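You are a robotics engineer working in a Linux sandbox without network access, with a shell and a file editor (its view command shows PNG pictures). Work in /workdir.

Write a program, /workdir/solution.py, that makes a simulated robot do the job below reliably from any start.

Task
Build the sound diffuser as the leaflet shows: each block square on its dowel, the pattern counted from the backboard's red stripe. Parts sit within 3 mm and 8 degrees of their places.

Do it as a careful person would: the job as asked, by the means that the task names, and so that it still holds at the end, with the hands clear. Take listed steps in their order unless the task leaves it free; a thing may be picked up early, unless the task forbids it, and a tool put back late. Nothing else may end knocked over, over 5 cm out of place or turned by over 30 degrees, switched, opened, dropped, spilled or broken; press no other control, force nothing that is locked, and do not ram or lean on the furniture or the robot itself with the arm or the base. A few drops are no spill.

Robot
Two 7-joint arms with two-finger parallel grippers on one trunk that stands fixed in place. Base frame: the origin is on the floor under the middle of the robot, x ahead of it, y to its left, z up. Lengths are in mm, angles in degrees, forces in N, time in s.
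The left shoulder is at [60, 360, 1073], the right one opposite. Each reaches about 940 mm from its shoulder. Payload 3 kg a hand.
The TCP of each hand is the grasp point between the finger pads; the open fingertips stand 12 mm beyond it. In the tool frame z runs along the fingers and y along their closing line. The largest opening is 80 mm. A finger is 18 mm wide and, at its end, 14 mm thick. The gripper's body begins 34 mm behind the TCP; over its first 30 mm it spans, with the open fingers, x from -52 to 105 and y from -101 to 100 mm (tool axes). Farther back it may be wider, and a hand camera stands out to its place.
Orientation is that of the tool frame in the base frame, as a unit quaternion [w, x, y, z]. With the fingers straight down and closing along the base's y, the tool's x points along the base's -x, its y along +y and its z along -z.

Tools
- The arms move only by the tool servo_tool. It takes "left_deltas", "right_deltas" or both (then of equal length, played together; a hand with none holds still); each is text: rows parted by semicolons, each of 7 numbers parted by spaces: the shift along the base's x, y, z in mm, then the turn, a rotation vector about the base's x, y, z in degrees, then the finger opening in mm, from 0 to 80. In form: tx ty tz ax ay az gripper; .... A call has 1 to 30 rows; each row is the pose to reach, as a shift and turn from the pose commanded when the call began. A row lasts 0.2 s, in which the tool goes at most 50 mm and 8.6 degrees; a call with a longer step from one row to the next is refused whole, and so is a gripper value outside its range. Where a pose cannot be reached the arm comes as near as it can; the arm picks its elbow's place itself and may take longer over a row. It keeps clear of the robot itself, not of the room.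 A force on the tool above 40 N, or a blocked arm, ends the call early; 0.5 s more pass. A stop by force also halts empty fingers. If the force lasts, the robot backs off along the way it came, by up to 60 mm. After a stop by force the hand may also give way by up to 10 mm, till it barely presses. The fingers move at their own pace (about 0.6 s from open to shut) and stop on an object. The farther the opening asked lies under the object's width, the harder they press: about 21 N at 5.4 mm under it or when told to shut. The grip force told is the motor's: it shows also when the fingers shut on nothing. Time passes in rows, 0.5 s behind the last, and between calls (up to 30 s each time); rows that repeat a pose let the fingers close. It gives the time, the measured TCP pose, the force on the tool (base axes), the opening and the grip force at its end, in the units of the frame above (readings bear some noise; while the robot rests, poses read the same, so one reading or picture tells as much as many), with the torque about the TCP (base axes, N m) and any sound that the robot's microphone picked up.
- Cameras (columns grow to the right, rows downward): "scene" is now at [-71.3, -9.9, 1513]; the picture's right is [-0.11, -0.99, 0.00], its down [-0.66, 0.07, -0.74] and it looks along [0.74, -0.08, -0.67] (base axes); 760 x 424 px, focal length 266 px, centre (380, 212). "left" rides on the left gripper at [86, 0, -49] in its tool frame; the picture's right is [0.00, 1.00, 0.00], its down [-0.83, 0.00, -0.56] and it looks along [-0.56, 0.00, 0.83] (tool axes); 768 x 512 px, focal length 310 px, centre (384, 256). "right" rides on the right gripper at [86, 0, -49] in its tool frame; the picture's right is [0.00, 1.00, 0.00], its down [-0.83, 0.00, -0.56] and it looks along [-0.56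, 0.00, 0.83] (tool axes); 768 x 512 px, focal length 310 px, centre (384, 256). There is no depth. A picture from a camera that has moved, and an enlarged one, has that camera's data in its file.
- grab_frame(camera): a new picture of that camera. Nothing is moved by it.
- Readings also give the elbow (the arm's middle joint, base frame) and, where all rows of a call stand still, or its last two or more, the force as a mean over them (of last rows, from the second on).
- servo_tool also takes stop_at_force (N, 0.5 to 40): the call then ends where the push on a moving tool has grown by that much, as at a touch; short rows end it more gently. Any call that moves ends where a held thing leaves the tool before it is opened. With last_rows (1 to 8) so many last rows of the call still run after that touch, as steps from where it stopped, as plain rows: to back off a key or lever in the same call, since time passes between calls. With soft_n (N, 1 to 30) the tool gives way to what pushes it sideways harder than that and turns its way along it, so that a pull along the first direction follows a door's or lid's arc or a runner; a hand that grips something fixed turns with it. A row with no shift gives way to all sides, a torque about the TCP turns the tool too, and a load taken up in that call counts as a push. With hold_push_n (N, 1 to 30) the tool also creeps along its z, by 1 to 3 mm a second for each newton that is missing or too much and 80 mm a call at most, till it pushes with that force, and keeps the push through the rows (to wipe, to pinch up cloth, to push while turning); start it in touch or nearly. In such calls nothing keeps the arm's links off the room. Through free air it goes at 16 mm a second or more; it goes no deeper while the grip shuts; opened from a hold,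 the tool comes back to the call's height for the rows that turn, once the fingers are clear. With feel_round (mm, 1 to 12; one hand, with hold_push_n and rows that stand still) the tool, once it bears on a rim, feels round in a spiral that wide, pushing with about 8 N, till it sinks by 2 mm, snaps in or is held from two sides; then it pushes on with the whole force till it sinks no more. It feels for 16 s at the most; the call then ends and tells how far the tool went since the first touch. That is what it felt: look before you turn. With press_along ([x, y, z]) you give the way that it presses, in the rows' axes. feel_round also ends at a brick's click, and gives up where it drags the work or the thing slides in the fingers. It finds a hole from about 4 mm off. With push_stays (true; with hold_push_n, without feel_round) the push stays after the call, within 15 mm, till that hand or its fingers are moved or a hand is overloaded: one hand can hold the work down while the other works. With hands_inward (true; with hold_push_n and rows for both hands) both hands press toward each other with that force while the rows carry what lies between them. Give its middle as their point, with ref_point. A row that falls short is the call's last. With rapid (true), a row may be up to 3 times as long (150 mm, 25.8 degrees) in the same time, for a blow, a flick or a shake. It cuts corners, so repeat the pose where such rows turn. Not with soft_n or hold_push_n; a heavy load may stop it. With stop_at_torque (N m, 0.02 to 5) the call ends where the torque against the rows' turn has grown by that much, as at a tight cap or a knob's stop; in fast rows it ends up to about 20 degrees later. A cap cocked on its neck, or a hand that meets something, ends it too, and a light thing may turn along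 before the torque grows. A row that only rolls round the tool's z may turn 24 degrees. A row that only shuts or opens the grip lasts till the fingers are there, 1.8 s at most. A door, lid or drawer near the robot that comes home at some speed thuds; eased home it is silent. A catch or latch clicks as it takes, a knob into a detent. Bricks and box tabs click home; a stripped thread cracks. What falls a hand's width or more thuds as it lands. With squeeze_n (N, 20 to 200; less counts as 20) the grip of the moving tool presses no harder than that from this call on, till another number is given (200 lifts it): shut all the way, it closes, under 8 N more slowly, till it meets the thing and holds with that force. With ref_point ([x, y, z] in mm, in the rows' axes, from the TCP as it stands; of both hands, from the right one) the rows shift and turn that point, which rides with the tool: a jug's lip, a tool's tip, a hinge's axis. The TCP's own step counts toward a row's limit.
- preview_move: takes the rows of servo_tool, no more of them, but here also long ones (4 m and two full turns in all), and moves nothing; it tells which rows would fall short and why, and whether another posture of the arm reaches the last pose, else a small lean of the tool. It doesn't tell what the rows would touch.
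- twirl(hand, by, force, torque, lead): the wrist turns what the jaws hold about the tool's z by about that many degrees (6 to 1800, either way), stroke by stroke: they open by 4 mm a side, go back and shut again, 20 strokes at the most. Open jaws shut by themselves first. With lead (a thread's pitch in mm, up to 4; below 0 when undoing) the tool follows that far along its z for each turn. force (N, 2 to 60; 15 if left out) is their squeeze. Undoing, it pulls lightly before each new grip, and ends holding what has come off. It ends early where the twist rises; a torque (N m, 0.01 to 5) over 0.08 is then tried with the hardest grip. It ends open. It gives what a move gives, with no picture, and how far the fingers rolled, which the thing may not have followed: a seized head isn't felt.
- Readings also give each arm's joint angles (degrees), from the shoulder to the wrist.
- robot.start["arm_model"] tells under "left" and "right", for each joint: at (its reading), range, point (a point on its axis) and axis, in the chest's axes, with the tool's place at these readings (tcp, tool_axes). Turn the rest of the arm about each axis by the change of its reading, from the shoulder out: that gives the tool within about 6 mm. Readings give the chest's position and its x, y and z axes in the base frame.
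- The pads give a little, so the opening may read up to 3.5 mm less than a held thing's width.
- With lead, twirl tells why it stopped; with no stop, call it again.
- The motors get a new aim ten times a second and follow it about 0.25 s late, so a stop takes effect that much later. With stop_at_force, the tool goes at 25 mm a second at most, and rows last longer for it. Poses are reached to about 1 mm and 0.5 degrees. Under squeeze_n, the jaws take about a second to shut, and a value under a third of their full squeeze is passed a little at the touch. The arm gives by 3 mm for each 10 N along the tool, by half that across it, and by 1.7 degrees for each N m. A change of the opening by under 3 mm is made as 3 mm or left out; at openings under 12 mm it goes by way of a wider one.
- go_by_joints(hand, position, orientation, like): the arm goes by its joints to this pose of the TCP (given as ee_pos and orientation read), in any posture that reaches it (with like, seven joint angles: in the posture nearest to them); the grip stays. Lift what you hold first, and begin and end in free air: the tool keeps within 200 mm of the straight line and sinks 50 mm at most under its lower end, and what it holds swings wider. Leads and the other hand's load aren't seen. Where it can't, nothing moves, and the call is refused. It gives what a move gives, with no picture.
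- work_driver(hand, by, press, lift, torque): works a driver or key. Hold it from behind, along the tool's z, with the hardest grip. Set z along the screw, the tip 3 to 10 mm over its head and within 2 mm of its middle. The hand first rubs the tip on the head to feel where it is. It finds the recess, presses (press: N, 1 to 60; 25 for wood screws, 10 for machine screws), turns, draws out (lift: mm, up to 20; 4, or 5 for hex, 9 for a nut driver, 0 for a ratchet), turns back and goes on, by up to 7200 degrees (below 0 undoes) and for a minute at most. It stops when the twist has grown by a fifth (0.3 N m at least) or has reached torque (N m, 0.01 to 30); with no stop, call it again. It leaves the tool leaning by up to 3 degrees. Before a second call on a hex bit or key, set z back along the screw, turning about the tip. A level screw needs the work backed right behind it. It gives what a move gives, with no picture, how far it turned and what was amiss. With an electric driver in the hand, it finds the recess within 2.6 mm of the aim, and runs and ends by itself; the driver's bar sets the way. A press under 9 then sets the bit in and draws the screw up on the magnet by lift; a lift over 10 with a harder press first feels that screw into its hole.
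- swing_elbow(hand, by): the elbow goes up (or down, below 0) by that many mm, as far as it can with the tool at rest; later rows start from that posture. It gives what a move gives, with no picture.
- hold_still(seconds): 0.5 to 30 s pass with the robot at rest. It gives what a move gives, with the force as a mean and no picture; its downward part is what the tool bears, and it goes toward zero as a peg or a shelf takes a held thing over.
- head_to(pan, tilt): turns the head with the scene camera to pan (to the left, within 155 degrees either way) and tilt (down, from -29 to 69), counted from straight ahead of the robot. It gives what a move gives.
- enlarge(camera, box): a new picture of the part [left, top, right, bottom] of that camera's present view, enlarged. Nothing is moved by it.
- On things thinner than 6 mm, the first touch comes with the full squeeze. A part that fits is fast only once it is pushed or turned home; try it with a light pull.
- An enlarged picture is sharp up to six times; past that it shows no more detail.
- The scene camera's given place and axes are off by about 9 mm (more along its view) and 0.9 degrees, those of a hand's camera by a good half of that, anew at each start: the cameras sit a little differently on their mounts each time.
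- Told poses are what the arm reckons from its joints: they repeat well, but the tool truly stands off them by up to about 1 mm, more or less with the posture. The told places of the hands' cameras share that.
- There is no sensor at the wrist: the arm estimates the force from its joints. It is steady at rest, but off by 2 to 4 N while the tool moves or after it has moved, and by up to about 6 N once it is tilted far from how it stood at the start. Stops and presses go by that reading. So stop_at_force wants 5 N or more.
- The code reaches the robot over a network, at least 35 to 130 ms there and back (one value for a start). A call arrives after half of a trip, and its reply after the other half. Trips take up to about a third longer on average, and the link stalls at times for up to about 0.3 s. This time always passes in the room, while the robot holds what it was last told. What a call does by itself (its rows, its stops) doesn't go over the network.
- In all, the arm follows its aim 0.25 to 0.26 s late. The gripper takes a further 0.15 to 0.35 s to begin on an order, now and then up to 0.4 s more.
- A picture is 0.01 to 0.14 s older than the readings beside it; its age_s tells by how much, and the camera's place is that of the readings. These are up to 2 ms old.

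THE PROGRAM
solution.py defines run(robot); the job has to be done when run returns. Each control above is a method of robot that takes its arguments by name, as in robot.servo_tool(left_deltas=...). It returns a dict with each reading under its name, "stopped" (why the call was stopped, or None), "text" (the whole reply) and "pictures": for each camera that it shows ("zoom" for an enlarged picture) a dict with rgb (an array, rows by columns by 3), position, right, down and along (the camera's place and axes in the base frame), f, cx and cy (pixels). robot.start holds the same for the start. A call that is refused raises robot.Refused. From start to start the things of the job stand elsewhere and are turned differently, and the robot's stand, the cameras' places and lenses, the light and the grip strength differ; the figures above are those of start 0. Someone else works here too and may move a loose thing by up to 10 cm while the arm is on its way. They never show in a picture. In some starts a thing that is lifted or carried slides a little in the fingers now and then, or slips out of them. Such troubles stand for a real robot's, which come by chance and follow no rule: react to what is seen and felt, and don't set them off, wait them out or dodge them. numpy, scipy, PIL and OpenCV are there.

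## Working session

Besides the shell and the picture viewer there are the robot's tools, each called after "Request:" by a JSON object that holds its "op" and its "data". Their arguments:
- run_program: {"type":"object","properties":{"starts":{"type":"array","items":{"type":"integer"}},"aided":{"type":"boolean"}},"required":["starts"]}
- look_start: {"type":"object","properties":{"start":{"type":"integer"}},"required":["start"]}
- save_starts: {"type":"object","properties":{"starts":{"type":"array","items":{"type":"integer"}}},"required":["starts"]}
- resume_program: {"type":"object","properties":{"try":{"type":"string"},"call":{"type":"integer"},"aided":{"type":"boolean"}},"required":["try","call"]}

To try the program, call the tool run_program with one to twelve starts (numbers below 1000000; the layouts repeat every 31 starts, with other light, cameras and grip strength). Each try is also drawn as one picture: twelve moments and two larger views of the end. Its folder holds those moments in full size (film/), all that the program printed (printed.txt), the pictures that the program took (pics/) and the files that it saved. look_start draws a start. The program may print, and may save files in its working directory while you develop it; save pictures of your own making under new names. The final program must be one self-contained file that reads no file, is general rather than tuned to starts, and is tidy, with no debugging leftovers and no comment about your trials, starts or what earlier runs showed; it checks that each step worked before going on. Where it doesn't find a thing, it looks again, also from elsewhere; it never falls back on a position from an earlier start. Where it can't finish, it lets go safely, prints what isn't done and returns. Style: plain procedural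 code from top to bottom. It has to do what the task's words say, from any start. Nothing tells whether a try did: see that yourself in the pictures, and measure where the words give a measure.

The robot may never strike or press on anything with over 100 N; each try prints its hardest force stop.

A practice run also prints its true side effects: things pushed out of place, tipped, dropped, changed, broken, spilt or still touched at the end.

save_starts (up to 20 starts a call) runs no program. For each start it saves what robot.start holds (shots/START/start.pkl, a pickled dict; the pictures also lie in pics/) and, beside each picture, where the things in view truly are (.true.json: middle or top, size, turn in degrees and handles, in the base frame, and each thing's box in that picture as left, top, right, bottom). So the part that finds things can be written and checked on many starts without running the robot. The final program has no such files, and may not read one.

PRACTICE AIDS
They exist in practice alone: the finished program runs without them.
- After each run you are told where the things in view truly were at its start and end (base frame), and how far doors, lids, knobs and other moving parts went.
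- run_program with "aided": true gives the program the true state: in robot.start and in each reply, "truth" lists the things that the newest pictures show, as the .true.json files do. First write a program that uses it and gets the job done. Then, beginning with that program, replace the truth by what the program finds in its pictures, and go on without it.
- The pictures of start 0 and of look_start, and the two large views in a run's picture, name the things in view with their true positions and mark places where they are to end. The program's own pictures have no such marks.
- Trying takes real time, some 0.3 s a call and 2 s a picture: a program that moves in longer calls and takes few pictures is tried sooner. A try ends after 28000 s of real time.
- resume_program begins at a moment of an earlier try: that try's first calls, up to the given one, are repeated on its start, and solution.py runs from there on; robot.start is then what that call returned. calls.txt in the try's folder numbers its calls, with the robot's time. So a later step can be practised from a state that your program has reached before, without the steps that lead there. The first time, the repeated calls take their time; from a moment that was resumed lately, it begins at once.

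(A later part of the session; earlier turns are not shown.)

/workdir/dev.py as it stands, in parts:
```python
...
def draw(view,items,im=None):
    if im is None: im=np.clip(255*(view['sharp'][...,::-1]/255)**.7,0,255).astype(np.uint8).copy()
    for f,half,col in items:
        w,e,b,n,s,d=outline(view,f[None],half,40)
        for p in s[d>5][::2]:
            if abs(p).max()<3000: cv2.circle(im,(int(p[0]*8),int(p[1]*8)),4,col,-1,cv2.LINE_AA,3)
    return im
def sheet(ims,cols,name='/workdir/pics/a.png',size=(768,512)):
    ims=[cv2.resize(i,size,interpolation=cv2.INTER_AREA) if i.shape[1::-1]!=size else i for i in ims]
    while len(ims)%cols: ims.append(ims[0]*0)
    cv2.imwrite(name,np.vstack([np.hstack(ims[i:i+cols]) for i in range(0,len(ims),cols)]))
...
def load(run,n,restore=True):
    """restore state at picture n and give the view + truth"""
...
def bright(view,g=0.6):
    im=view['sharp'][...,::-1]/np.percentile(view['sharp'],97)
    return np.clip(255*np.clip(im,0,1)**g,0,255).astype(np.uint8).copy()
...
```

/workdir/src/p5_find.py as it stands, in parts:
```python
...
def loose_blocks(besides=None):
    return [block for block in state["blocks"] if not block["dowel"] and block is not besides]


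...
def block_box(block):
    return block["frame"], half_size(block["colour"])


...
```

Request:
{"op": "run_program", "data": {"starts": [125,127,129,131,132,133,135,137,139,141,149,150], "aided": true}}

```text
start 125: the program ran to its end; ended at 1223 s after 620 calls; force stops 0; side effects: diffuser medium on the floor; picture: runs/016_start125/film.png
truly, at the start (base frame, mm): dowel backboard middle [762.0, 6.0, 756.0], turned -95.0 degrees; low block middle [666.0, 187.0, 755.0], turned -131.0 degrees; low block middle [704.0, 271.0, 764.0], turned -90.0 degrees; low block middle [705.0, -389.0, 755.0], turned 112.0 degrees; low block middle [697.0, -288.0, 764.0], turned -94.0 degrees; short block middle [834.0, 176.0, 767.0], turned 97.0 degrees; short block middle [704.0, 349.0, 776.0], turned -91.0 degrees; short block middle [570.0, -283.0, 773.0], turned -72.0 degrees; short block middle [659.0, -188.0, 776.0], turned -14.0 degrees; medium block middle [782.0, 349.0, 789.0], turned -86.0 degrees; medium block middle [756.0, 161.0, 780.0], turned 19.0 degrees; medium block middle [762.0, -206.0, 789.0], turned 17.0 degrees; medium block middle [860.0, -252.0, 789.0], turned 128.0 degrees; tall block middle [782.0, 271.0, 801.0], turned -91.0 degrees; tall block middle [596.0, 303.0, 801.0], turned -76.0 degrees; tall block middle [775.0, -288.0, 801.0], turned -85.0 degrees
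truly, at the end (base frame, mm): dowel backboard middle [762.0, 5.0, 756.0], turned -95.0 degrees; low block middle [801.0, 70.0, 773.0], turned 174.0 degrees; low block middle [702.0, -12.0, 773.0], turned 174.0 degrees; low block middle [834.0, -70.0, 773.0], turned 85.0 degrees; low block middle [751.0, 29.0, 773.0], turned -5.0 degrees; short block middle [842.0, 21.0, 785.0], turned 174.0 degrees; short block middle [743.0, -62.0, 785.0], turned 174.0 degrees; short block middle [793.0, -21.0, 785.0], turned -95.0 degrees; short block middle [710.0, 79.0, 785.0], turned 174.0 degrees; medium block middle [697.0, -57.0, 798.0], turned -5.0 degrees; medium block middle [797.0, 25.0, 798.0], turned 84.0 degrees; medium block middle [838.0, -25.0, 798.0], turned 85.0 degrees; medium block middle [520.0, -71.0, 22.0], turned 77.0 degrees; tall block middle [738.0, 538.0, 792.0], turned -30.0 degrees; tall block middle [596.0, 303.0, 801.0], turned -76.0 degrees; tall block middle [659.0, -519.0, 792.0], turned -150.0 degrees
1223s sim, 1473s real, 11 placed; 230:the right arm was stopped: stopped in row 9 (right hand): the held thi | 388:the right arm was stopped: stopped in row 10 (right hand): the held th | 441:the right arm was stopped: stopped in row 9 (right hand): the held thi | 471:only 15 blocks are in sight | 501:no medium block can be brought to its dowel | 531:no medium block can be brought to its dowel | 560:no medium block can be brought to its dowel | 590:no medium block can be brought to its dowel | 620:no medium block can be brought to its dowel | ABORT

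start 127: the program ran to its end; ended at 963 s after 512 calls; force stops 0; side effects: none; picture: runs/016_start127/film.png
truly, at the start (base frame, mm): dowel backboard middle [743.0, -20.0, 756.0], turned -90.0 degrees; low block middle [625.0, 259.0, 764.0], turned -10.0 degrees; low block middle [702.0, 232.0, 764.0], turned -91.0 degrees; low block middle [745.0, -172.0, 755.0], turned 101.0 degrees; low block middle [704.0, -339.0, 764.0], turned -94.0 degrees; short block middle [903.0, 65.0, 767.0], turned 105.0 degrees; short block middle [720.0, 295.0, 776.0], turned -1.0 degrees; short block middle [675.0, -447.0, 767.0], turned 24.0 degrees; short block middle [704.0, -261.0, 776.0], turned -93.0 degrees; medium block middle [781.0, 309.0, 789.0], turned -87.0 degrees; medium block middle [778.0, 138.0, 780.0], turned -67.0 degrees; medium block middle [782.0, -261.0, 789.0], turned -86.0 degrees; medium block middle [935.0, -308.0, 780.0], turned 26.0 degrees; tall block middle [780.0, 231.0, 801.0], turned -92.0 degrees; tall block middle [948.0, 322.0, 792.0], turned -128.0 degrees; tall block middle [784.0, -321.0, 801.0], turned 5.0 degrees
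truly, at the end (base frame, mm): dowel backboard middle [742.0, -21.0, 756.0], turned -90.0 degrees; low block middle [820.0, -89.0, 773.0], turned -89.0 degrees; low block middle [775.0, 48.0, 773.0], turned -90.0 degrees; low block middle [684.0, -44.0, 773.0], turned -90.0 degrees; low block middle [729.0, 2.0, 773.0], turned -1.0 degrees; short block middle [821.0, 2.0, 785.0], turned 90.0 degrees; short block middle [684.0, 48.0, 785.0], turned -90.0 degrees; short block middle [729.0, -89.0, 785.0], turned 0.0 degrees; short block middle [775.0, -44.0, 785.0], turned 0.0 degrees; medium block middle [730.0, 48.0, 798.0], turned 0.0 degrees; medium block middle [775.0, 2.0, 798.0], turned 0.0 degrees; medium block middle [821.0, -44.0, 798.0], turned 0.0 degrees; medium block middle [684.0, -89.0, 798.0], turned 0.0 degrees; tall block middle [821.0, 48.0, 810.0], turned 0.0 degrees; tall block middle [684.0, 2.0, 810.0], turned 179.0 degrees; tall block middle [730.0, -43.0, 810.0], turned 90.0 degrees
963s sim, 1126s real, 16 placed; 54:the low block is not where it was | 512:The diffuser is built.

start 129: the program ran to its end; ended at 979 s after 523 calls; force stops 0; side effects: none; picture: runs/016_start129/film.png
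truly, at the start (base frame, mm): dowel backboard middle [748.0, -31.0, 756.0], turned -91.0 degrees; low block middle [687.0, 438.0, 755.0], turned 23.0 degrees; low block middle [704.0, 221.0, 764.0], turned -90.0 degrees; low block middle [581.0, -116.0, 755.0], turned -86.0 degrees; low block middle [704.0, -339.0, 764.0], turned -94.0 degrees; short block middle [849.0, 137.0, 767.0], turned -129.0 degrees; short block middle [704.0, 299.0, 776.0], turned -91.0 degrees; short block middle [708.0, -435.0, 767.0], turned 10.0 degrees; short block middle [704.0, -261.0, 776.0], turned -93.0 degrees; medium block middle [782.0, 299.0, 789.0], turned -86.0 degrees; medium block middle [922.0, 96.0, 780.0], turned -78.0 degrees; medium block middle [782.0, -261.0, 789.0], turned -86.0 degrees; medium block middle [754.0, -179.0, 780.0], turned -121.0 degrees; tall block middle [782.0, 221.0, 801.0], turned -91.0 degrees; tall block middle [742.0, 123.0, 792.0], turned 143.0 degrees; tall block middle [768.0, -367.0, 801.0], turned 81.0 degrees
truly, at the end (base frame, mm): dowel backboard middle [748.0, -31.0, 756.0], turned -91.0 degrees; low block middle [782.0, 36.0, 773.0], turned -92.0 degrees; low block middle [689.0, -52.0, 773.0], turned -91.0 degrees; low block middle [824.0, -102.0, 773.0], turned -1.0 degrees; short block middle [691.0, 39.0, 785.0], turned 178.0 degrees; short block middle [733.0, -99.0, 785.0], turned -91.0 degrees; short block middle [827.0, -10.0, 785.0], turned 89.0 degrees; medium block middle [737.0, 37.0, 798.0], turned -1.0 degrees; medium block middle [688.0, -99.0, 798.0], turned -2.0 degrees; medium block middle [781.0, -10.0, 798.0], turned 179.0 degrees; medium block middle [825.0, -56.0, 798.0], turned -1.0 degrees; tall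 block middle [690.0, -7.0, 810.0], turned -92.0 degrees; tall block middle [828.0, 35.0, 810.0], turned 178.0 degrees; tall block middle [779.0, -100.0, 810.0], turned 89.0 degrees; tall block middle [734.0, -54.0, 810.0], turned -91.0 degrees
979s sim, 1200s real, 16 placed; 36:the hand did not get down to the medium block | 321:the hand did not get down to the medium block | 523:The diffuser is built.

start 131: the program ran to its end; ended at 859 s after 475 calls; force stops 0; side effects: none; picture: runs/016_start131/film.png
truly, at the start (base frame, mm): dowel backboard middle [765.0, 78.0, 756.0], turned 167.0 degrees; low block middle [847.0, 346.0, 764.0], turned 15.0 degrees; low block middle [704.0, 321.0, 764.0], turned -90.0 degrees; low block middle [581.0, 45.0, 755.0], turned 168.0 degrees; low block middle [704.0, -239.0, 764.0], turned -94.0 degrees; short block middle [588.0, 239.0, 767.0], turned -91.0 degrees; short block middle [704.0, 399.0, 776.0], turned -91.0 degrees; short block middle [697.0, -431.0, 767.0], turned 43.0 degrees; short block middle [720.0, -164.0, 776.0], turned 179.0 degrees; medium block middle [782.0, 399.0, 789.0], turned -86.0 degrees; medium block middle [927.0, 479.0, 780.0], turned -3.0 degrees; medium block middle [782.0, -161.0, 789.0], turned -86.0 degrees; medium block middle [621.0, -176.0, 789.0], turned 55.0 degrees; tall block middle [782.0, 321.0, 801.0], turned -91.0 degrees; tall block middle [934.0, 135.0, 792.0], turned -90.0 degrees; tall block middle [782.0, -239.0, 801.0], turned -85.0 degrees
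truly, at the end (base frame, mm): dowel backboard middle [766.0, 78.0, 756.0], turned 167.0 degrees; low block middle [757.0, 140.0, 773.0], turned -13.0 degrees; low block middle [791.0, 85.0, 773.0], turned -103.0 degrees; low block middle [681.0, 17.0, 773.0], turned -103.0 degrees; short block middle [846.0, 119.0, 785.0], turned -13.0 degrees; short block middle [702.0, 105.0, 785.0], turned 167.0 degrees; short block middle [770.0, -4.0, 785.0], turned 167.0 degrees; medium block middle [835.0, 75.0, 798.0], turned -13.0 degrees; medium block middle [712.0, 150.0, 798.0], turned -103.0 degrees; medium block middle [726.0, 6.0, 798.0], turned -103.0 degrees; medium block middle [781.0, 40.0, 798.0], turned 167.0 degrees; tall block middle [801.0, 129.0, 810.0], turned -13.0 degrees; tall block middle [692.0, 61.0, 810.0], turned -13.0 degrees; tall block middle [747.0, 95.0, 810.0], turned -103.0 degrees; tall block middle [815.0, -14.0, 810.0], turned 77.0 degrees
859s sim, 1061s real, 16 placed; 475:The diffuser is built.

start 132: the program ran to its end; ended at 1125 s after 588 calls; force stops 0; side effects: none; picture: runs/016_start132/film.png
truly, at the start (base frame, mm): dowel backboard middle [761.0, 21.0, 756.0], turned -82.0 degrees; low block middle [813.0, 187.0, 755.0], turned -106.0 degrees; low block middle [704.0, 271.0, 764.0], turned -90.0 degrees; low block middle [667.0, -144.0, 755.0], turned -19.0 degrees; low block middle [704.0, -289.0, 764.0], turned -94.0 degrees; short block middle [598.0, 43.0, 767.0], turned 4.0 degrees; short block middle [704.0, 349.0, 776.0], turned -91.0 degrees; short block middle [690.0, -379.0, 767.0], turned 27.0 degrees; short block middle [704.0, -211.0, 776.0], turned -93.0 degrees;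 medium block middle [782.0, 349.0, 789.0], turned -86.0 degrees; medium block middle [620.0, 180.0, 780.0], turned -171.0 degrees; medium block middle [772.0, -206.0, 789.0], turned -169.0 degrees; medium block middle [942.0, -212.0, 780.0], turned 21.0 degrees; tall block middle [782.0, 271.0, 801.0], turned -91.0 degrees; tall block middle [623.0, 288.0, 801.0], turned -126.0 degrees; tall block middle [782.0, -289.0, 801.0], turned -85.0 degrees
truly, at the end (base frame, mm): dowel backboard middle [764.0, 21.0, 756.0], turned -82.0 degrees; low block middle [786.0, 93.0, 773.0], turned -82.0 degrees; low block middle [748.0, 42.0, 773.0], turned -172.0 degrees; low block middle [851.0, -35.0, 773.0], turned 8.0 degrees; low block middle [710.0, -10.0, 773.0], turned -82.0 degrees; short block middle [838.0, 54.0, 785.0], turned -80.0 degrees; short block middle [696.0, 80.0, 785.0], turned -172.0 degrees; short block middle [800.0, 3.0, 785.0], turned 8.0 degrees; short block middle [761.0, -49.0, 785.0], turned 8.0 degrees; medium block middle [741.0, 87.0, 798.0], turned 8.0 degrees; medium block middle [793.0, 48.0, 798.0], turned -82.0 degrees; medium block middle [845.0, 9.0, 798.0], turned -80.0 degrees; medium block middle [716.0, -55.0, 798.0], turned 8.0 degrees; tall block middle [703.0, 35.0, 810.0], turned -82.0 degrees; tall block middle [755.0, -4.0, 810.0], turned -172.0 degrees; tall block middle [806.0, -42.0, 810.0], turned -172.0 degrees
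1125s sim, 1344s real, 16 placed; 30:only 13 blocks are in sight | 111:the left arm was stopped: stopped in row 4 (left hand): the held thing | 356:the medium block is not where it was | 386:only 15 blocks are in sight | 588:The diffuser is built.

start 133: the program ran to its end; ended at 854 s after 469 calls; force stops 0; side effects: none; picture: runs/016_start133/film.png
truly, at the start (base frame, mm): dowel backboard middle [762.0, 34.0, 756.0], turned -90.0 degrees; low block middle [615.0, 241.0, 764.0], turned -31.0 degrees; low block middle [698.0, 267.0, 764.0], turned -89.0 degrees; low block middle [683.0, -378.0, 755.0], turned -151.0 degrees; low block middle [704.0, -289.0, 764.0], turned -94.0 degrees; short block middle [747.0, 186.0, 767.0], turned -105.0 degrees; short block middle [714.0, 326.0, 776.0], turned 83.0 degrees; short block middle [597.0, -296.0, 776.0], turned 176.0 degrees; short block middle [704.0, -211.0, 776.0], turned -93.0 degrees; medium block middle [775.0, 345.0, 789.0], turned -86.0 degrees; medium block middle [857.0, 184.0, 780.0], turned 140.0 degrees; medium block middle [772.0, -204.0, 789.0], turned 114.0 degrees; medium block middle [706.0, -127.0, 780.0], turned 156.0 degrees; tall block middle [776.0, 267.0, 801.0], turned -90.0 degrees; tall block middle [811.0, 482.0, 792.0], turned 58.0 degrees; tall block middle [782.0, -289.0, 801.0], turned -85.0 degrees
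truly, at the end (base frame, mm): dowel backboard middle [762.0, 35.0, 756.0], turned -90.0 degrees; low block middle [841.0, -34.0, 773.0], turned -90.0 degrees; low block middle [704.0, 12.0, 773.0], turned -90.0 degrees; low block middle [795.0, 103.0, 773.0], turned 90.0 degrees; low block middle [749.0, 58.0, 773.0], turned -90.0 degrees; short block middle [795.0, 12.0, 785.0], turned -90.0 degrees; short block middle [841.0, 58.0, 785.0], turned 90.0 degrees; short block middle [703.0, 103.0, 785.0], turned 90.0 degrees; short block middle [749.0, -34.0, 785.0], turned 0.0 degrees; medium block middle [795.0, 57.0, 798.0], turned 0.0 degrees; medium block middle [841.0, 12.0, 798.0], turned 179.0 degrees; medium block middle [749.0, 103.0, 798.0], turned -180.0 degrees; medium block middle [704.0, -34.0, 798.0], turned 0.0 degrees; tall block middle [749.0, 11.0, 810.0], turned -90.0 degrees; tall block middle [840.0, 103.0, 810.0], turned 90.0 degrees; tall block middle [703.0, 57.0, 810.0], turned -90.0 degrees
854s sim, 1047s real, 16 placed; 202:the short block is not where it was | 469:The diffuser is built.

start 135: the program ran to its end; ended at 1027 s after 552 calls; force stops 0; side effects: none; picture: runs/016_start135/film.png
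truly, at the start (base frame, mm): dowel backboard middle [776.0, -3.0, 756.0], turned 38.0 degrees; low block middle [738.0, 198.0, 755.0], turned -125.0 degrees; low block middle [704.0, 271.0, 764.0], turned -90.0 degrees; low block middle [596.0, -216.0, 764.0], turned 161.0 degrees; low block middle [704.0, -289.0, 764.0], turned -94.0 degrees; short block middle [762.0, 469.0, 767.0], turned 132.0 degrees; short block middle [704.0, 349.0, 776.0], turned -91.0 degrees; short block middle [664.0, -381.0, 767.0], turned -139.0 degrees; short block middle [715.0, -209.0, 776.0], turned -31.0 degrees; medium block middle [782.0, 349.0, 789.0], turned -86.0 degrees; medium block middle [899.0, 448.0, 780.0], turned 152.0 degrees; medium block middle [782.0, -211.0, 789.0], turned -86.0 degrees; medium block middle [860.0, -289.0, 789.0], turned -90.0 degrees; tall block middle [782.0, 271.0, 801.0], turned -91.0 degrees; tall block middle [590.0, 198.0, 792.0], turned 15.0 degrees; tall block middle [783.0, -322.0, 801.0], turned 132.0 degrees
truly, at the end (base frame, mm): dowel backboard middle [778.0, -3.0, 756.0], turned 38.0 degrees; low block middle [769.0, -27.0, 773.0], turned 128.0 degrees; low block middle [784.0, 101.0, 773.0], turned -142.0 degrees; low block middle [833.0, -35.0, 773.0], turned 128.0 degrees; low block middle [704.0, -19.0, 773.0], turned -51.0 degrees; short block middle [776.0, 37.0, 785.0], turned 128.0 degrees; short block middle [840.0, 29.0, 785.0], turned -142.0 degrees; short block middle [761.0, -91.0, 785.0], turned -52.0 degrees; short block middle [712.0, 45.0, 785.0], turned -142.0 degrees; medium block middle [868.0, -6.0, 798.0], turned -141.0 degrees; medium block middle [733.0, -55.0, 798.0], turned 128.0 degrees; medium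 block middle [748.0, 73.0, 798.0], turned -142.0 degrees; medium block middle [740.0, 9.0, 798.0], turned -52.0 degrees; tall block middle [812.0, 65.0, 810.0], turned -51.0 degrees; tall block middle [797.0, -63.0, 810.0], turned -52.0 degrees; tall block middle [804.0, 1.0, 810.0], turned 128.0 degrees
1027s sim, 1259s real, 16 placed; 231:the medium block is not where it was | 270:the left arm was stopped: stopped in row 11 (left hand): the held thin | 552:The diffuser is built.

start 137: the program ran to its end; ended at 1521 s after 760 calls; force stops 0; side effects: none; picture: runs/016_start137/film.png
truly, at the start (base frame, mm): dowel backboard middle [790.0, 79.0, 756.0], turned 61.0 degrees; low block middle [599.0, 118.0, 755.0], turned 0.0 degrees; low block middle [704.0, 271.0, 764.0], turned -90.0 degrees; low block middle [849.0, -235.0, 764.0], turned -114.0 degrees; low block middle [704.0, -289.0, 764.0], turned -94.0 degrees; short block middle [626.0, 271.0, 776.0], turned -89.0 degrees; short block middle [704.0, 349.0, 776.0], turned -91.0 degrees; short block middle [811.0, -111.0, 767.0], turned 106.0 degrees; short block middle [704.0, -211.0, 776.0], turned -93.0 degrees; medium block middle [782.0, 349.0, 789.0], turned -86.0 degrees; medium block middle [936.0, 316.0, 780.0], turned 46.0 degrees; medium block middle [782.0, -211.0, 789.0], turned -86.0 degrees; medium block middle [888.0, -317.0, 789.0], turned -53.0 degrees; tall block middle [782.0, 271.0, 801.0], turned -91.0 degrees; tall block middle [822.0, 465.0, 792.0], turned -8.0 degrees; tall block middle [782.0, -289.0, 801.0], turned -85.0 degrees
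truly, at the end (base frame, mm): dowel backboard middle [791.0, 79.0, 756.0], turned 61.0 degrees; low block middle [853.0, 70.0, 773.0], turned 61.0 degrees; low block middle [756.0, 177.0, 773.0], turned -30.0 degrees; low block middle [729.0, 35.0, 773.0], turned -119.0 degrees; short block middle [835.0, 132.0, 785.0], turned -29.0 degrees; short block middle [808.0, -10.0, 785.0], turned -119.0 degrees; short block middle [774.0, 115.0, 785.0], turned 150.0 degrees; short block middle [712.0, 97.0, 785.0], turned -119.0 degrees; medium block middle [875.0, 110.0, 798.0], turned -30.0 degrees; medium block middle [769.0, 13.0, 798.0], turned 61.0 degrees; medium block middle [751.0, 74.0, 798.0], turned -116.0 degrees; medium block middle [734.0, 137.0, 798.0], turned -29.0 degrees; tall block middle [813.0, 92.0, 810.0], turned -29.0 degrees; tall block middle [830.0, 30.0, 810.0], turned -29.0 degrees; tall block middle [689.0, 57.0, 810.0], turned 61.0 degrees; tall block middle [796.0, 154.0, 810.0], turned -29.0 degrees
1521s sim, 1889s real, 16 placed; 38:the left arm was stopped: stopped in row 5 (left hand): the held thing | 287:the left arm was stopped: stopped in row 4 (left hand): the held thing | 504:the tall block does not sit squarely | 542:the right arm was stopped: stopped in row 19 (right hand): the held th | 575:the tall block has its hole at the other end | 647:the tall block does not go onto its dowel | 760:The diffuser is built.

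start 139: the program ran to its end; ended at 1138 s after 580 calls; force stops 0; side effects: none; picture: runs/016_start139/film.png
truly, at the start (base frame, mm): dowel backboard middle [759.0, 11.0, 756.0], turned -156.0 degrees; low block middle [875.0, 196.0, 755.0], turned 14.0 degrees; low block middle [700.0, 277.0, 764.0], turned -89.0 degrees; low block middle [584.0, 98.0, 755.0], turned 176.0 degrees; low block middle [703.0, -282.0, 764.0], turned -92.0 degrees; short block middle [596.0, 227.0, 774.0], turned 129.0 degrees; short block middle [700.0, 355.0, 776.0], turned -91.0 degrees; short block middle [585.0, -142.0, 767.0], turned -2.0 degrees; short block middle [641.0, -223.0, 776.0], turned 7.0 degrees; medium block middle [765.0, 381.0, 789.0], turned 58.0 degrees; medium block middle [951.0, 325.0, 780.0], turned -32.0 degrees; medium block middle [778.0, -202.0, 789.0], turned -84.0 degrees; medium block middle [864.0, -236.0, 789.0], turned 138.0 degrees; tall block middle [783.0, 286.0, 801.0], turned -42.0 degrees; tall block middle [634.0, 357.0, 801.0], turned 74.0 degrees; tall block middle [781.0, -280.0, 801.0], turned -83.0 degrees
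truly, at the end (base frame, mm): dowel backboard middle [759.0, 11.0, 756.0], turned -156.0 degrees; low block middle [774.0, 32.0, 773.0], turned -66.0 degrees; low block middle [714.0, 55.0, 773.0], turned -66.0 degrees; low block middle [728.0, -88.0, 773.0], turned -156.0 degrees; short block middle [751.0, -28.0, 785.0], turned 114.0 degrees; short block middle [691.0, -5.0, 785.0], turned -156.0 degrees; short block middle [797.0, 92.0, 785.0], turned 24.0 degrees; short block middle [812.0, -51.0, 785.0], turned -66.0 degrees; medium block middle [816.0, 51.0, 798.0], turned 24.0 degrees; medium block middle [672.0, 36.0, 798.0], turned -67.0 degrees; medium block middle [793.0, -9.0, 798.0], turned 24.0 degrees; medium block middle [769.0, -70.0, 798.0], turned 114.0 degrees; tall block middle [710.0, -47.0, 810.0], turned -65.0 degrees; tall block middle [733.0, 14.0, 810.0], turned 24.0 degrees; tall block middle [755.0, 74.0, 810.0], turned -66.0 degrees; tall block middle [853.0, -33.0, 810.0], turned -156.0 degrees
1138s sim, 1419s real, 16 placed; 40:the right arm was stopped: stopped in row 4 (right hand): the held thi | 479:the left arm was stopped: stopped in row 9 (left hand): the held thing | 580:The diffuser is built.

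start 141: the program ran to its end; ended at 1019 s after 544 calls; force stops 0; side effects: none; picture: runs/016_start141/film.png
truly, at the start (base frame, mm): dowel backboard middle [785.0, 7.0, 756.0], turned -31.0 degrees; low block middle [943.0, 450.0, 755.0], turned 38.0 degrees; low block middle [704.0, 271.0, 764.0], turned -90.0 degrees; low block middle [582.0, -126.0, 755.0], turned 87.0 degrees; low block middle [695.0, -286.0, 764.0], turned -97.0 degrees; short block middle [666.0, 494.0, 767.0], turned 96.0 degrees; short block middle [704.0, 349.0, 776.0], turned -91.0 degrees; short block middle [582.0, 38.0, 767.0], turned -14.0 degrees; short block middle [699.0, -208.0, 776.0], turned -96.0 degrees; medium block middle [774.0, 364.0, 789.0], turned 97.0 degrees; medium block middle [949.0, 313.0, 780.0], turned 94.0 degrees; medium block middle [776.0, -211.0, 789.0], turned -88.0 degrees; medium block middle [637.0, -371.0, 780.0], turned -121.0 degrees; tall block middle [788.0, 281.0, 801.0], turned 1.0 degrees; tall block middle [755.0, 196.0, 792.0], turned 9.0 degrees; tall block middle [773.0, -289.0, 801.0], turned -88.0 degrees
truly, at the end (base frame, mm): dowel backboard middle [785.0, 7.0, 756.0], turned -31.0 degrees; low block middle [884.0, 38.0, 773.0], turned -32.0 degrees; low block middle [774.0, -55.0, 773.0], turned -122.0 degrees; low block middle [744.0, 70.0, 773.0], turned -30.0 degrees; short block middle [696.0, -7.0, 785.0], turned 59.0 degrees; short block middle [807.0, 86.0, 785.0], turned 59.0 degrees; short block middle [822.0, 23.0, 785.0], turned 59.0 degrees; short block middle [837.0, -40.0, 785.0], turned -32.0 degrees; medium block middle [846.0, 62.0, 798.0], turned 149.0 degrees; medium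 block middle [783.0, 47.0, 798.0], turned 149.0 degrees; medium block middle [720.0, 32.0, 798.0], turned -121.0 degrees; medium block middle [813.0, -78.0, 798.0], turned -122.0 degrees; tall block middle [768.0, 110.0, 810.0], turned 58.0 degrees; tall block middle [861.0, 0.0, 810.0], turned -32.0 degrees; tall block middle [798.0, -15.0, 810.0], turned -32.0 degrees; tall block middle [735.0, -31.0, 810.0], turned 149.0 degrees
1019s sim, 1236s real, 16 placed; 67:the hand did not get down to the low block | 544:The diffuser is built.

start 149: the program ran to its end; ended at 1365 s after 693 calls; force stops 0; side effects: none; picture: runs/016_start149/film.png
truly, at the start (base frame, mm): dowel backboard middle [769.0, -66.0, 756.0], turned -86.0 degrees; low block middle [676.0, 92.0, 755.0], turned -98.0 degrees; low block middle [704.0, 171.0, 764.0], turned -90.0 degrees; low block middle [823.0, -219.0, 755.0], turned -12.0 degrees; low block middle [713.0, -390.0, 764.0], turned 16.0 degrees; short block middle [855.0, 185.0, 776.0], turned 125.0 degrees; short block middle [704.0, 249.0, 776.0], turned -91.0 degrees; short block middle [599.0, -109.0, 767.0], turned -54.0 degrees; short block middle [681.0, -314.0, 776.0], turned -18.0 degrees; medium block middle [775.0, 261.0, 789.0], turned 24.0 degrees; medium block middle [614.0, 349.0, 762.0], turned -173.0 degrees; medium block middle [782.0, -311.0, 789.0], turned -86.0 degrees; medium block middle [904.0, -493.0, 775.0], turned -166.0 degrees; tall block middle [782.0, 171.0, 801.0], turned -91.0 degrees; tall block middle [829.0, 343.0, 762.0], turned -60.0 degrees; tall block middle [782.0, -389.0, 801.0], turned -85.0 degrees
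truly, at the end (base frame, mm): dowel backboard middle [768.0, -66.0, 756.0], turned -86.0 degrees; low block middle [851.0, -129.0, 773.0], turned -176.0 degrees; low block middle [753.0, -44.0, 773.0], turned -86.0 degrees; low block middle [711.0, -93.0, 773.0], turned -176.0 degrees; low block middle [795.0, 4.0, 773.0], turned -86.0 degrees; short block middle [704.0, -2.0, 785.0], turned 94.0 degrees; short block middle [760.0, -135.0, 785.0], turned 94.0 degrees; short block middle [844.0, -38.0, 785.0], turned 4.0 degrees; short block middle [802.0, -86.0, 785.0], turned -85.0 degrees; medium block middle [799.0, -41.0, 798.0], turned -86.0 degrees; medium block middle [750.0, 1.0, 798.0], turned 94.0 degrees; medium block middle [848.0, -83.0, 798.0], turned -85.0 degrees; medium block middle [942.0, -508.0, 775.0], turned 164.0 degrees; tall block middle [661.0, -383.0, 801.0], turned -180.0 degrees; tall block middle [829.0, 343.0, 762.0], turned -60.0 degrees; tall block middle [645.0, -670.0, 792.0], turned -75.0 degrees
1365s sim, 1588s real, 11 placed; 51:the hand did not get down to the medium block | 86:the hand did not get down to the medium block | 121:the hand did not get down to the medium block | 172:the hand did not get down to the medium block | 527:the hand did not get down to the medium block | 564:the hand did not get down to the medium block | 632:no medium block can be brought to its dowel | 662:no medium block can be brought to its dowel | 693:no medium block can be brought to its dowel | ABORT

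start 150: the program ran to its end; ended at 1255 s after 672 calls; force stops 0; side effects: none; picture: runs/016_start150/film.png
truly, at the start (base frame, mm): dowel backboard middle [764.0, 32.0, 756.0], turned 1.0 degrees; low block middle [580.0, 327.0, 762.0], turned 180.0 degrees; low block middle [703.0, 266.0, 764.0], turned -87.0 degrees; low block middle [650.0, -439.0, 755.0], turned -88.0 degrees; low block middle [716.0, -285.0, 764.0], turned -23.0 degrees; short block middle [606.0, -7.0, 767.0], turned -153.0 degrees; short block middle [699.0, 344.0, 776.0], turned -88.0 degrees; short block middle [599.0, -126.0, 767.0], turned -94.0 degrees; short block middle [704.0, -211.0, 776.0], turned -93.0 degrees; medium block middle [777.0, 348.0, 789.0], turned -83.0 degrees; medium block middle [610.0, 155.0, 780.0], turned 115.0 degrees; medium block middle [782.0, -211.0, 789.0], turned -86.0 degrees; medium block middle [764.0, -136.0, 780.0], turned -56.0 degrees; tall block middle [781.0, 270.0, 801.0], turned -88.0 degrees; tall block middle [918.0, 391.0, 792.0], turned -109.0 degrees; tall block middle [782.0, -289.0, 801.0], turned -85.0 degrees
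truly, at the end (base frame, mm): dowel backboard middle [764.0, 31.0, 756.0], turned 1.0 degrees; low block middle [831.0, 110.0, 773.0], turned 0.0 degrees; low block middle [695.0, 63.0, 773.0], turned -179.0 degrees; low block middle [788.0, -27.0, 773.0], turned 91.0 degrees; low block middle [741.0, 18.0, 773.0], turned -90.0 degrees; short block middle [833.0, 19.0, 785.0], turned 91.0 degrees; short block middle [696.0, -29.0, 785.0], turned 1.0 degrees; short block middle [787.0, 64.0, 785.0], turned 1.0 degrees; short block middle [740.0, 109.0, 785.0], turned -89.0 degrees; medium block middle [741.0, 63.0, 798.0], turned -89.0 degrees; medium block middle [786.0, 109.0, 798.0], turned 90.0 degrees; medium block middle [696.0, 17.0, 798.0], turned 1.0 degrees; medium block middle [833.0, -27.0, 798.0], turned -89.0 degrees; tall block middle [832.0, 65.0, 810.0], turned 1.0 degrees; tall block middle [695.0, 108.0, 810.0], turned -179.0 degrees; tall block middle [787.0, 18.0, 810.0], turned -89.0 degrees
1255s sim, 1532s real, 15 placed; 145:the left arm was stopped: stopped in row 6 (left hand): the held thing | 278:the medium block is not where it was | 492:no tall block can be brought to its dowel | 522:no tall block can be brought to its dowel | 552:no tall block can be brought to its dowel | 582:no tall block can be brought to its dowel | 612:no tall block can be brought to its dowel | 642:no tall block can be brought to its dowel | 672:no tall block can be brought to its dowel | ABORT
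```

```bash
cd /workdir; python summ.py 016 | cut -c1-250
```

```text
== 016_start125 20 moves 4 presses
  222 sho r (660,-487)>(0, 0) 7/7: SOUND230 !230 the right arm was stopped: stopped in row 9 (right hand): the held thi [survey 16/6]
  377 med r (861,-253)>[ 660 -135 783 ] 7/7: SOUND388 !388 the right arm was stopped: stopped in row 10 (right hand): the held th [survey 16/11]
  432 med r (754,-183)>[660 169 783 ] 45/45 sk24 z-0.0>1.0: SOUND441 !441 the right arm was stopped: stopped in row 9 (right hand): the held thi SOUND442 [survey 15/11] !471 only 15 blocks are in sight [survey 15/11] !501 turning None !501 no medium 
== 016_start127 22 moves 1 presses
  48 low r (625,261)>(3, 3) 22/22: e20(0.07) !54 the low block is not where it was
  100 low r (660,129)>(3, 3) 15/15: P(-0.2,0.3,11) F(-1.1,-0.3,-0)
== 016_start129 22 moves 1 presses
  30 med l (921,96)>[660 117 785 ] 52/52: L36(4,-3,30) !36 the hand did not get down to the medium block
  316 med r (781,-261)>(2, 1) 7/7: L321(0,1,20) !321 the hand did not get down to the medium block [survey 16/9]
== 016_start131 21 moves 7 presses
  67 low l (704,321)>(1, 1) 7/7: P(0.0,-0.0,12) F(-0.6,0.3,-0)
== 016_start132 22 moves 5 presses
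   [survey 13/0] !30 only 13 blocks are in sight
  58 low r (668,-144)>(3, 3) 30/30: P(-0.2,0.2,11) F(-0.4,0.9,-2)
  80 low l (814,188)>(2, 0) 0/0: P(-0.2,-1.0,6)
  103 tal l (624,289)>[660 490 797 ] 0/0: !111 the left arm was stopped: stopped in row 4 (left hand): the held thing [survey 16/2]
  354 med l (783,350)>(1, 0) 7/7: e107(0.04) !356 the medium block is not where it was [survey 15/10] !386 only 15 blocks are in sight [survey 16/10]
  515 tal l (660,521)>(1, 2) 7/7: h163(0.93 6,19,5° e0)
== 016_start133 20 moves 3 presses
  102 low r (703,-289)>(1, 1) 15/15: P(-0.5,0.6,12) F(-0.6,0.4,0)
  198 sho r (643,-554)>(0, 0) 7/7: e55(0.03) !202 the short block is not where it was [survey 16/6]
== 016_start135 23 moves 9 presses
  30 low r (597,-216)>(0, 2) 22/22: P(0.2,-0.2,12) F(1.5,0.1,-0)
  51 low l (739,199)>(1, 1) 15/15: P(-0.1,-0.3,12) F(-0.6,0.4,0)
  147 sho l (692,449)>(1, 3) 29/29: P(0.4,-0.1,13) F(-1.0,0.9,1)
  187 sho r (665,-380)>(0, 0) 0/0: P(-0.4,0.4,12) F(-1.5,1.4,0)
  229 med r (782,-210)>(0, 3) 37/37: e62(0.00) !231 the medium block is not where it was [survey 16/8]
  262 med l (899,449)>(0, 3) 37/37: !270 the left arm was stopped: stopped in row 11 (left hand): the held thin [survey 16/8]
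  500 tal r (950,-240)>(3, 0) 37/37: P(-0.3,-0.3,14) F(-0.4,-1.1,2)
== 016_start137 27 moves 12 presses
  30 low l (601,118)>(0, 2) 22/22: !38 the left arm was stopped: stopped in row 5 (left hand): the held thing
  69 low l (592,122)>(0, 2) 22/22: P(0.1,0.2,12) F(-1.1,1.2,-0)
  105 low l (705,272)>(1, 1) 7/7: P(0.3,0.8,13) F(-1.1,0.6,1)
  276 tal l (737,-138)>[660 451 798 ] 22/22: !287 the left arm was stopped: stopped in row 4 (left hand): the held thing [survey 16/7]
  317 sho r (811,-111)>(2, 2) 29/29: P(0.9,0.6,13) F(-1.0,0.4,2)
  406 med l (937,316)>[660 355 785 ] 37/37 sk12: h119(0.88 -4,3,0° e1)
  462 tal l (783,271)>(1, 2) 7/7: h132(0.93 4,19,-0° e1)
  482 tal l (655,-80)>(2, 3) 37/52 z0.0>1.0: UNSEATED !504 the tall block does not sit squarely [survey 16/15]
  534 tal r (629,-525)>(3, 0) 0/0: SOUND542 !542 the right arm was stopped: stopped in row 19 (right hand): the held th [survey 16/15]
  572 tal r (765,-87)>[660 -45 767 ] 10/0 z0.2>0.0: !575 the tall block has its hole at the other end [survey 16/15]
  607 tal r (765,-87)>(3, 0) 47/52 z-0.2>1.0: P(0.1,0.3,15) F(1.2,-1.6,12) miss P(0.3,0.3,15) F(0.7,-1.7,12) miss P(0.4,0.1,14) F(0.7,-1.5,12) miss P(0.2,0.3,15) F(1.5,1.3,12) miss !647 the tall block does not go onto its dowel [survey 16/15]
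== 016_start139 24 moves 6 presses
  30 low r (584,98)>(2, 0) 30/29: !40 the right arm was stopped: stopped in row 4 (right hand): the held thi
  179 low l (875,197)>(1, 1) 22/22: P(0.5,0.7,12) F(-0.7,0.2,-0)
  279 sho l (585,-142)>(0, 0) 7/7: P(-0.0,-0.9,12) F(0.1,-1.6,0)
  338 med r (779,-202)>(2, 1) 15/15: P(-0.8,1.5,7)
  404 med l (951,325)>(0, 3) 45/45: h108(0.66 20,13,-5° e3) h109(0.88 2,-0,5° e1)
  471 tal l (634,356)>(1, 2) 0/0: SOUND479 !479 the left arm was stopped: stopped in row 9 (left hand): the held thing [survey 16/14]
== 016_start141 24 moves 6 presses
  62 low l (944,449)>[660 122 759 ] 37/37 sk-24: L67(2,2,5) !67 the hand did not get down to the low block
  98 low l (944,450)>[660 122 759 ] 37/37 sk-24: h41(0.54 6,6,5° e1)
  115 low l (660,121)>(3, 3) 37/37: P(-0.3,-1.0,11) F(-0.6,-0.8,-1)
  188 low r (696,-286)>(2, 0) 15/15: P(0.3,-0.2,8) F(0.8,0.6,-1)
== 016_start149 22 moves 4 presses
  46 med r (903,-493)>[ 660 -575 767 ] 30/29 sk24 z0.0>0.0: L51(0,1,10) !51 the hand did not get down to the medium block
  81 med r (900,-500)>[ 660 -575 767 ] 29/29 sk24 z-0.0>0.0: L86(0,0,12) !86 the hand did not get down to the medium block
  116 med r (899,-504)>[ 660 -574 767 ] 29/29 sk24 z-0.0>0.0: L121(3,2,13) !121 the hand did not get down to the medium block
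  167 med r (895,-504)>[ 692 -591 767 ] 37/37 sk24 z-0.0>0.0: L172(3,3,19) !172 the hand did not get down to the medium block
  203 low r (712,-391)>(2, 0) 14/14: P(-0.1,0.3,11) F(-1.0,-0.7,-0)
  462 med l (615,349)>(1, 0) 44/45 z0.0>1.0: !484 turning ('right', array([ 889., -493.,  776.]), np.float64(9.333860264 [survey 16/11]
  521 med r (916,-491)>[ 676 -591 767 ] 37/37 sk24 z-0.0>0.0: L527(1,5,14) !527 the hand did not get down to the medium block [survey 16/11]
  558 med r (913,-496)>[ 676 -591 767 ] 37/37 sk24 z-0.0>0.0: L564(0,-1,18) !564 the hand did not get down to the medium block [survey 16/11] !595 turning ('right', array([ 914., -501.,  773.]), np.float64(13.97752759 [survey 16/11] !632 turning None
== 016_start150 19 moves 7 presses
  30 low r (650,-439)>(0, 2) 14/14: P(-0.3,0.4,12) F(-1.4,0.1,0)
  52 low l (581,327)>(3, 3) 4/15 z0.9>1.0: P(-0.4,-0.2,12) F(-1.1,0.2,-0)
  76 low r (716,-285)>(1, 1) 45/45: h29(0.90 1,0,4° e1)
  137 sho l (740,482)>(1, 3) 29/29: SOUND145 !145 the left arm was stopped: stopped in row 6 (left hand): the held thing [survey 16/4]
  174 sho l (606,-7)>(1, 3) 30/30: P(0.4,0.5,12) F(-0.6,1.3,-0)
  276 med r (782,-211)>(0, 3) 22/22: e79(0.01) !278 the medium block is not where it was [survey 16/8]
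  327 med l (610,154)>(3, 2) 0/0: P(-0.1,-0.4,12) F(-1.1,-1.0,1)
  434 tal l (919,390)>(3, 0) 30/29: !455 turning ('right', array([ 935., -278.,  761.]), np.float64(26.59426324 [survey 16/15] !492 turning None !492 no tall block can be brought to its dowel [survey 16/15] !522 turning None !522 no tall block can be
```

```bash
cd /workdir && export OMP_NUM_THREADS=1 OPENBLAS_NUM_THREADS=1; sed -n 1,22p runs/016_start149/log.txt | cut -c1-200; cat > t_tmp.py <<'EOF'
from dev import *
ims=[]
for n in (17,18,19,20):
    v,T=load('016_start149',n)
    ims.append(draw(v,[(*block_box(b),(0,255,0)) for b in loose_blocks()],bright(v)))
for n in (3,):
    v,T=load('016_start149',1+1)
    ims.append(bright(v))
v,T=load('016_start149',15); ims.append(bright(v))
sheet(ims,2)
EOF
python t_tmp.py
```

```text
  30   57.5   pic 15 board 0.91 shift [ 0. -0. -0.] turn 0.03
  30   57.5 SURVEY 95s pic 15 16 blocks, placed 0 board [768.2 -66.7 758.6] -85.9 leaflet [1011.  -19.  746.] 2413314213244231
  30   57.5 MOVE tall right [ 937. -337.  793.] -> [ 660. -223.  797.] lean 30 29 skew 0 cost 43  7s grip [-13.    0.   38.5] z 1.0 1.0 sure 2.8
  32   80.9   travel right [-0.7 -0.  -1.9] dq [-12   2  19  -1 -25   3  11]
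  33   80.9   pic 16 evidence 0.80 err [155.7  53.5  -8.2] dyaw -14.5 tilt 0
  35   83.1   pic 17 evidence 0.80 err [155.9  53.1  -7.7] dyaw -14.2 tilt 0
  38   92.8   gap 44.0 7.1
  39   96.4   travel right [ 0.  -0.7 17.9] dq [-1  0  1  0  0  0  0]
  40   96.4   pic 18 held 0.93 shift [ 0.7 -0.1  0.7] turn [ 0.2 -0.3  0.1] err [-122.4  165.    42.9] dyaw -5.0 tilt 0
  42  101.6    stop: stopped in row 10 (right hand): the force on the tool changed by as much as was asked; the commanded
  42  101.6   lower [ 0.4 -0.1  6.2] [-0.1  0.   0. ] step 3.0
  46  106.6 MOVE medium right [ 903. -493.  776.] -> [ 660. -575.  767.] lean 30 29 skew 24 cost 94  4s grip [ -0.  13. -33.] z 0.0 0.0 sure 2.3
  47  111.0   travel right [ 0.9  0.1 27.6] dq [-2  0  4  0 -4  1  2]
  48  111.0   pic 19 evidence 0.79 err [-0.3 -0.4  0.8] dyaw -4.5 tilt 90
  50  114.3   pic 20 evidence 0.79 err [-0.3 -0.1  0.4] dyaw -4.5 tilt 90
  51  116.8    stop: stopped in row 8 (right hand): the force on the tool changed by as much as was asked; the commanded 
  51  116.8   lower [ 0.4  0.6 10.5] [-0.1 -0.3  0.2] step None
  51  116.8 PRINT Trouble: the hand did not get down to the medium block
  81  173.7   pic 35 board 0.91 shift [-0.2 -0.   0.1] turn -0.06
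  81  173.7 SURVEY 63s pic 35 16 blocks, placed 0 board [768.  -66.7 758.7] -85.9 leaflet [1011.  -19.  746.] 2413314213244231
  81  173.7 MOVE medium right [ 900. -500.  776.] -> [ 660. -575.  767.] lean 29 29 skew 24 cost 95  2s grip [ -0.  13. -33.] z -0.0 0.0 sure 2.2
  82  185.2   travel right [ 0.6 -1.2  0. ] dq [-11   2  21  -2 -21   6   6]
```

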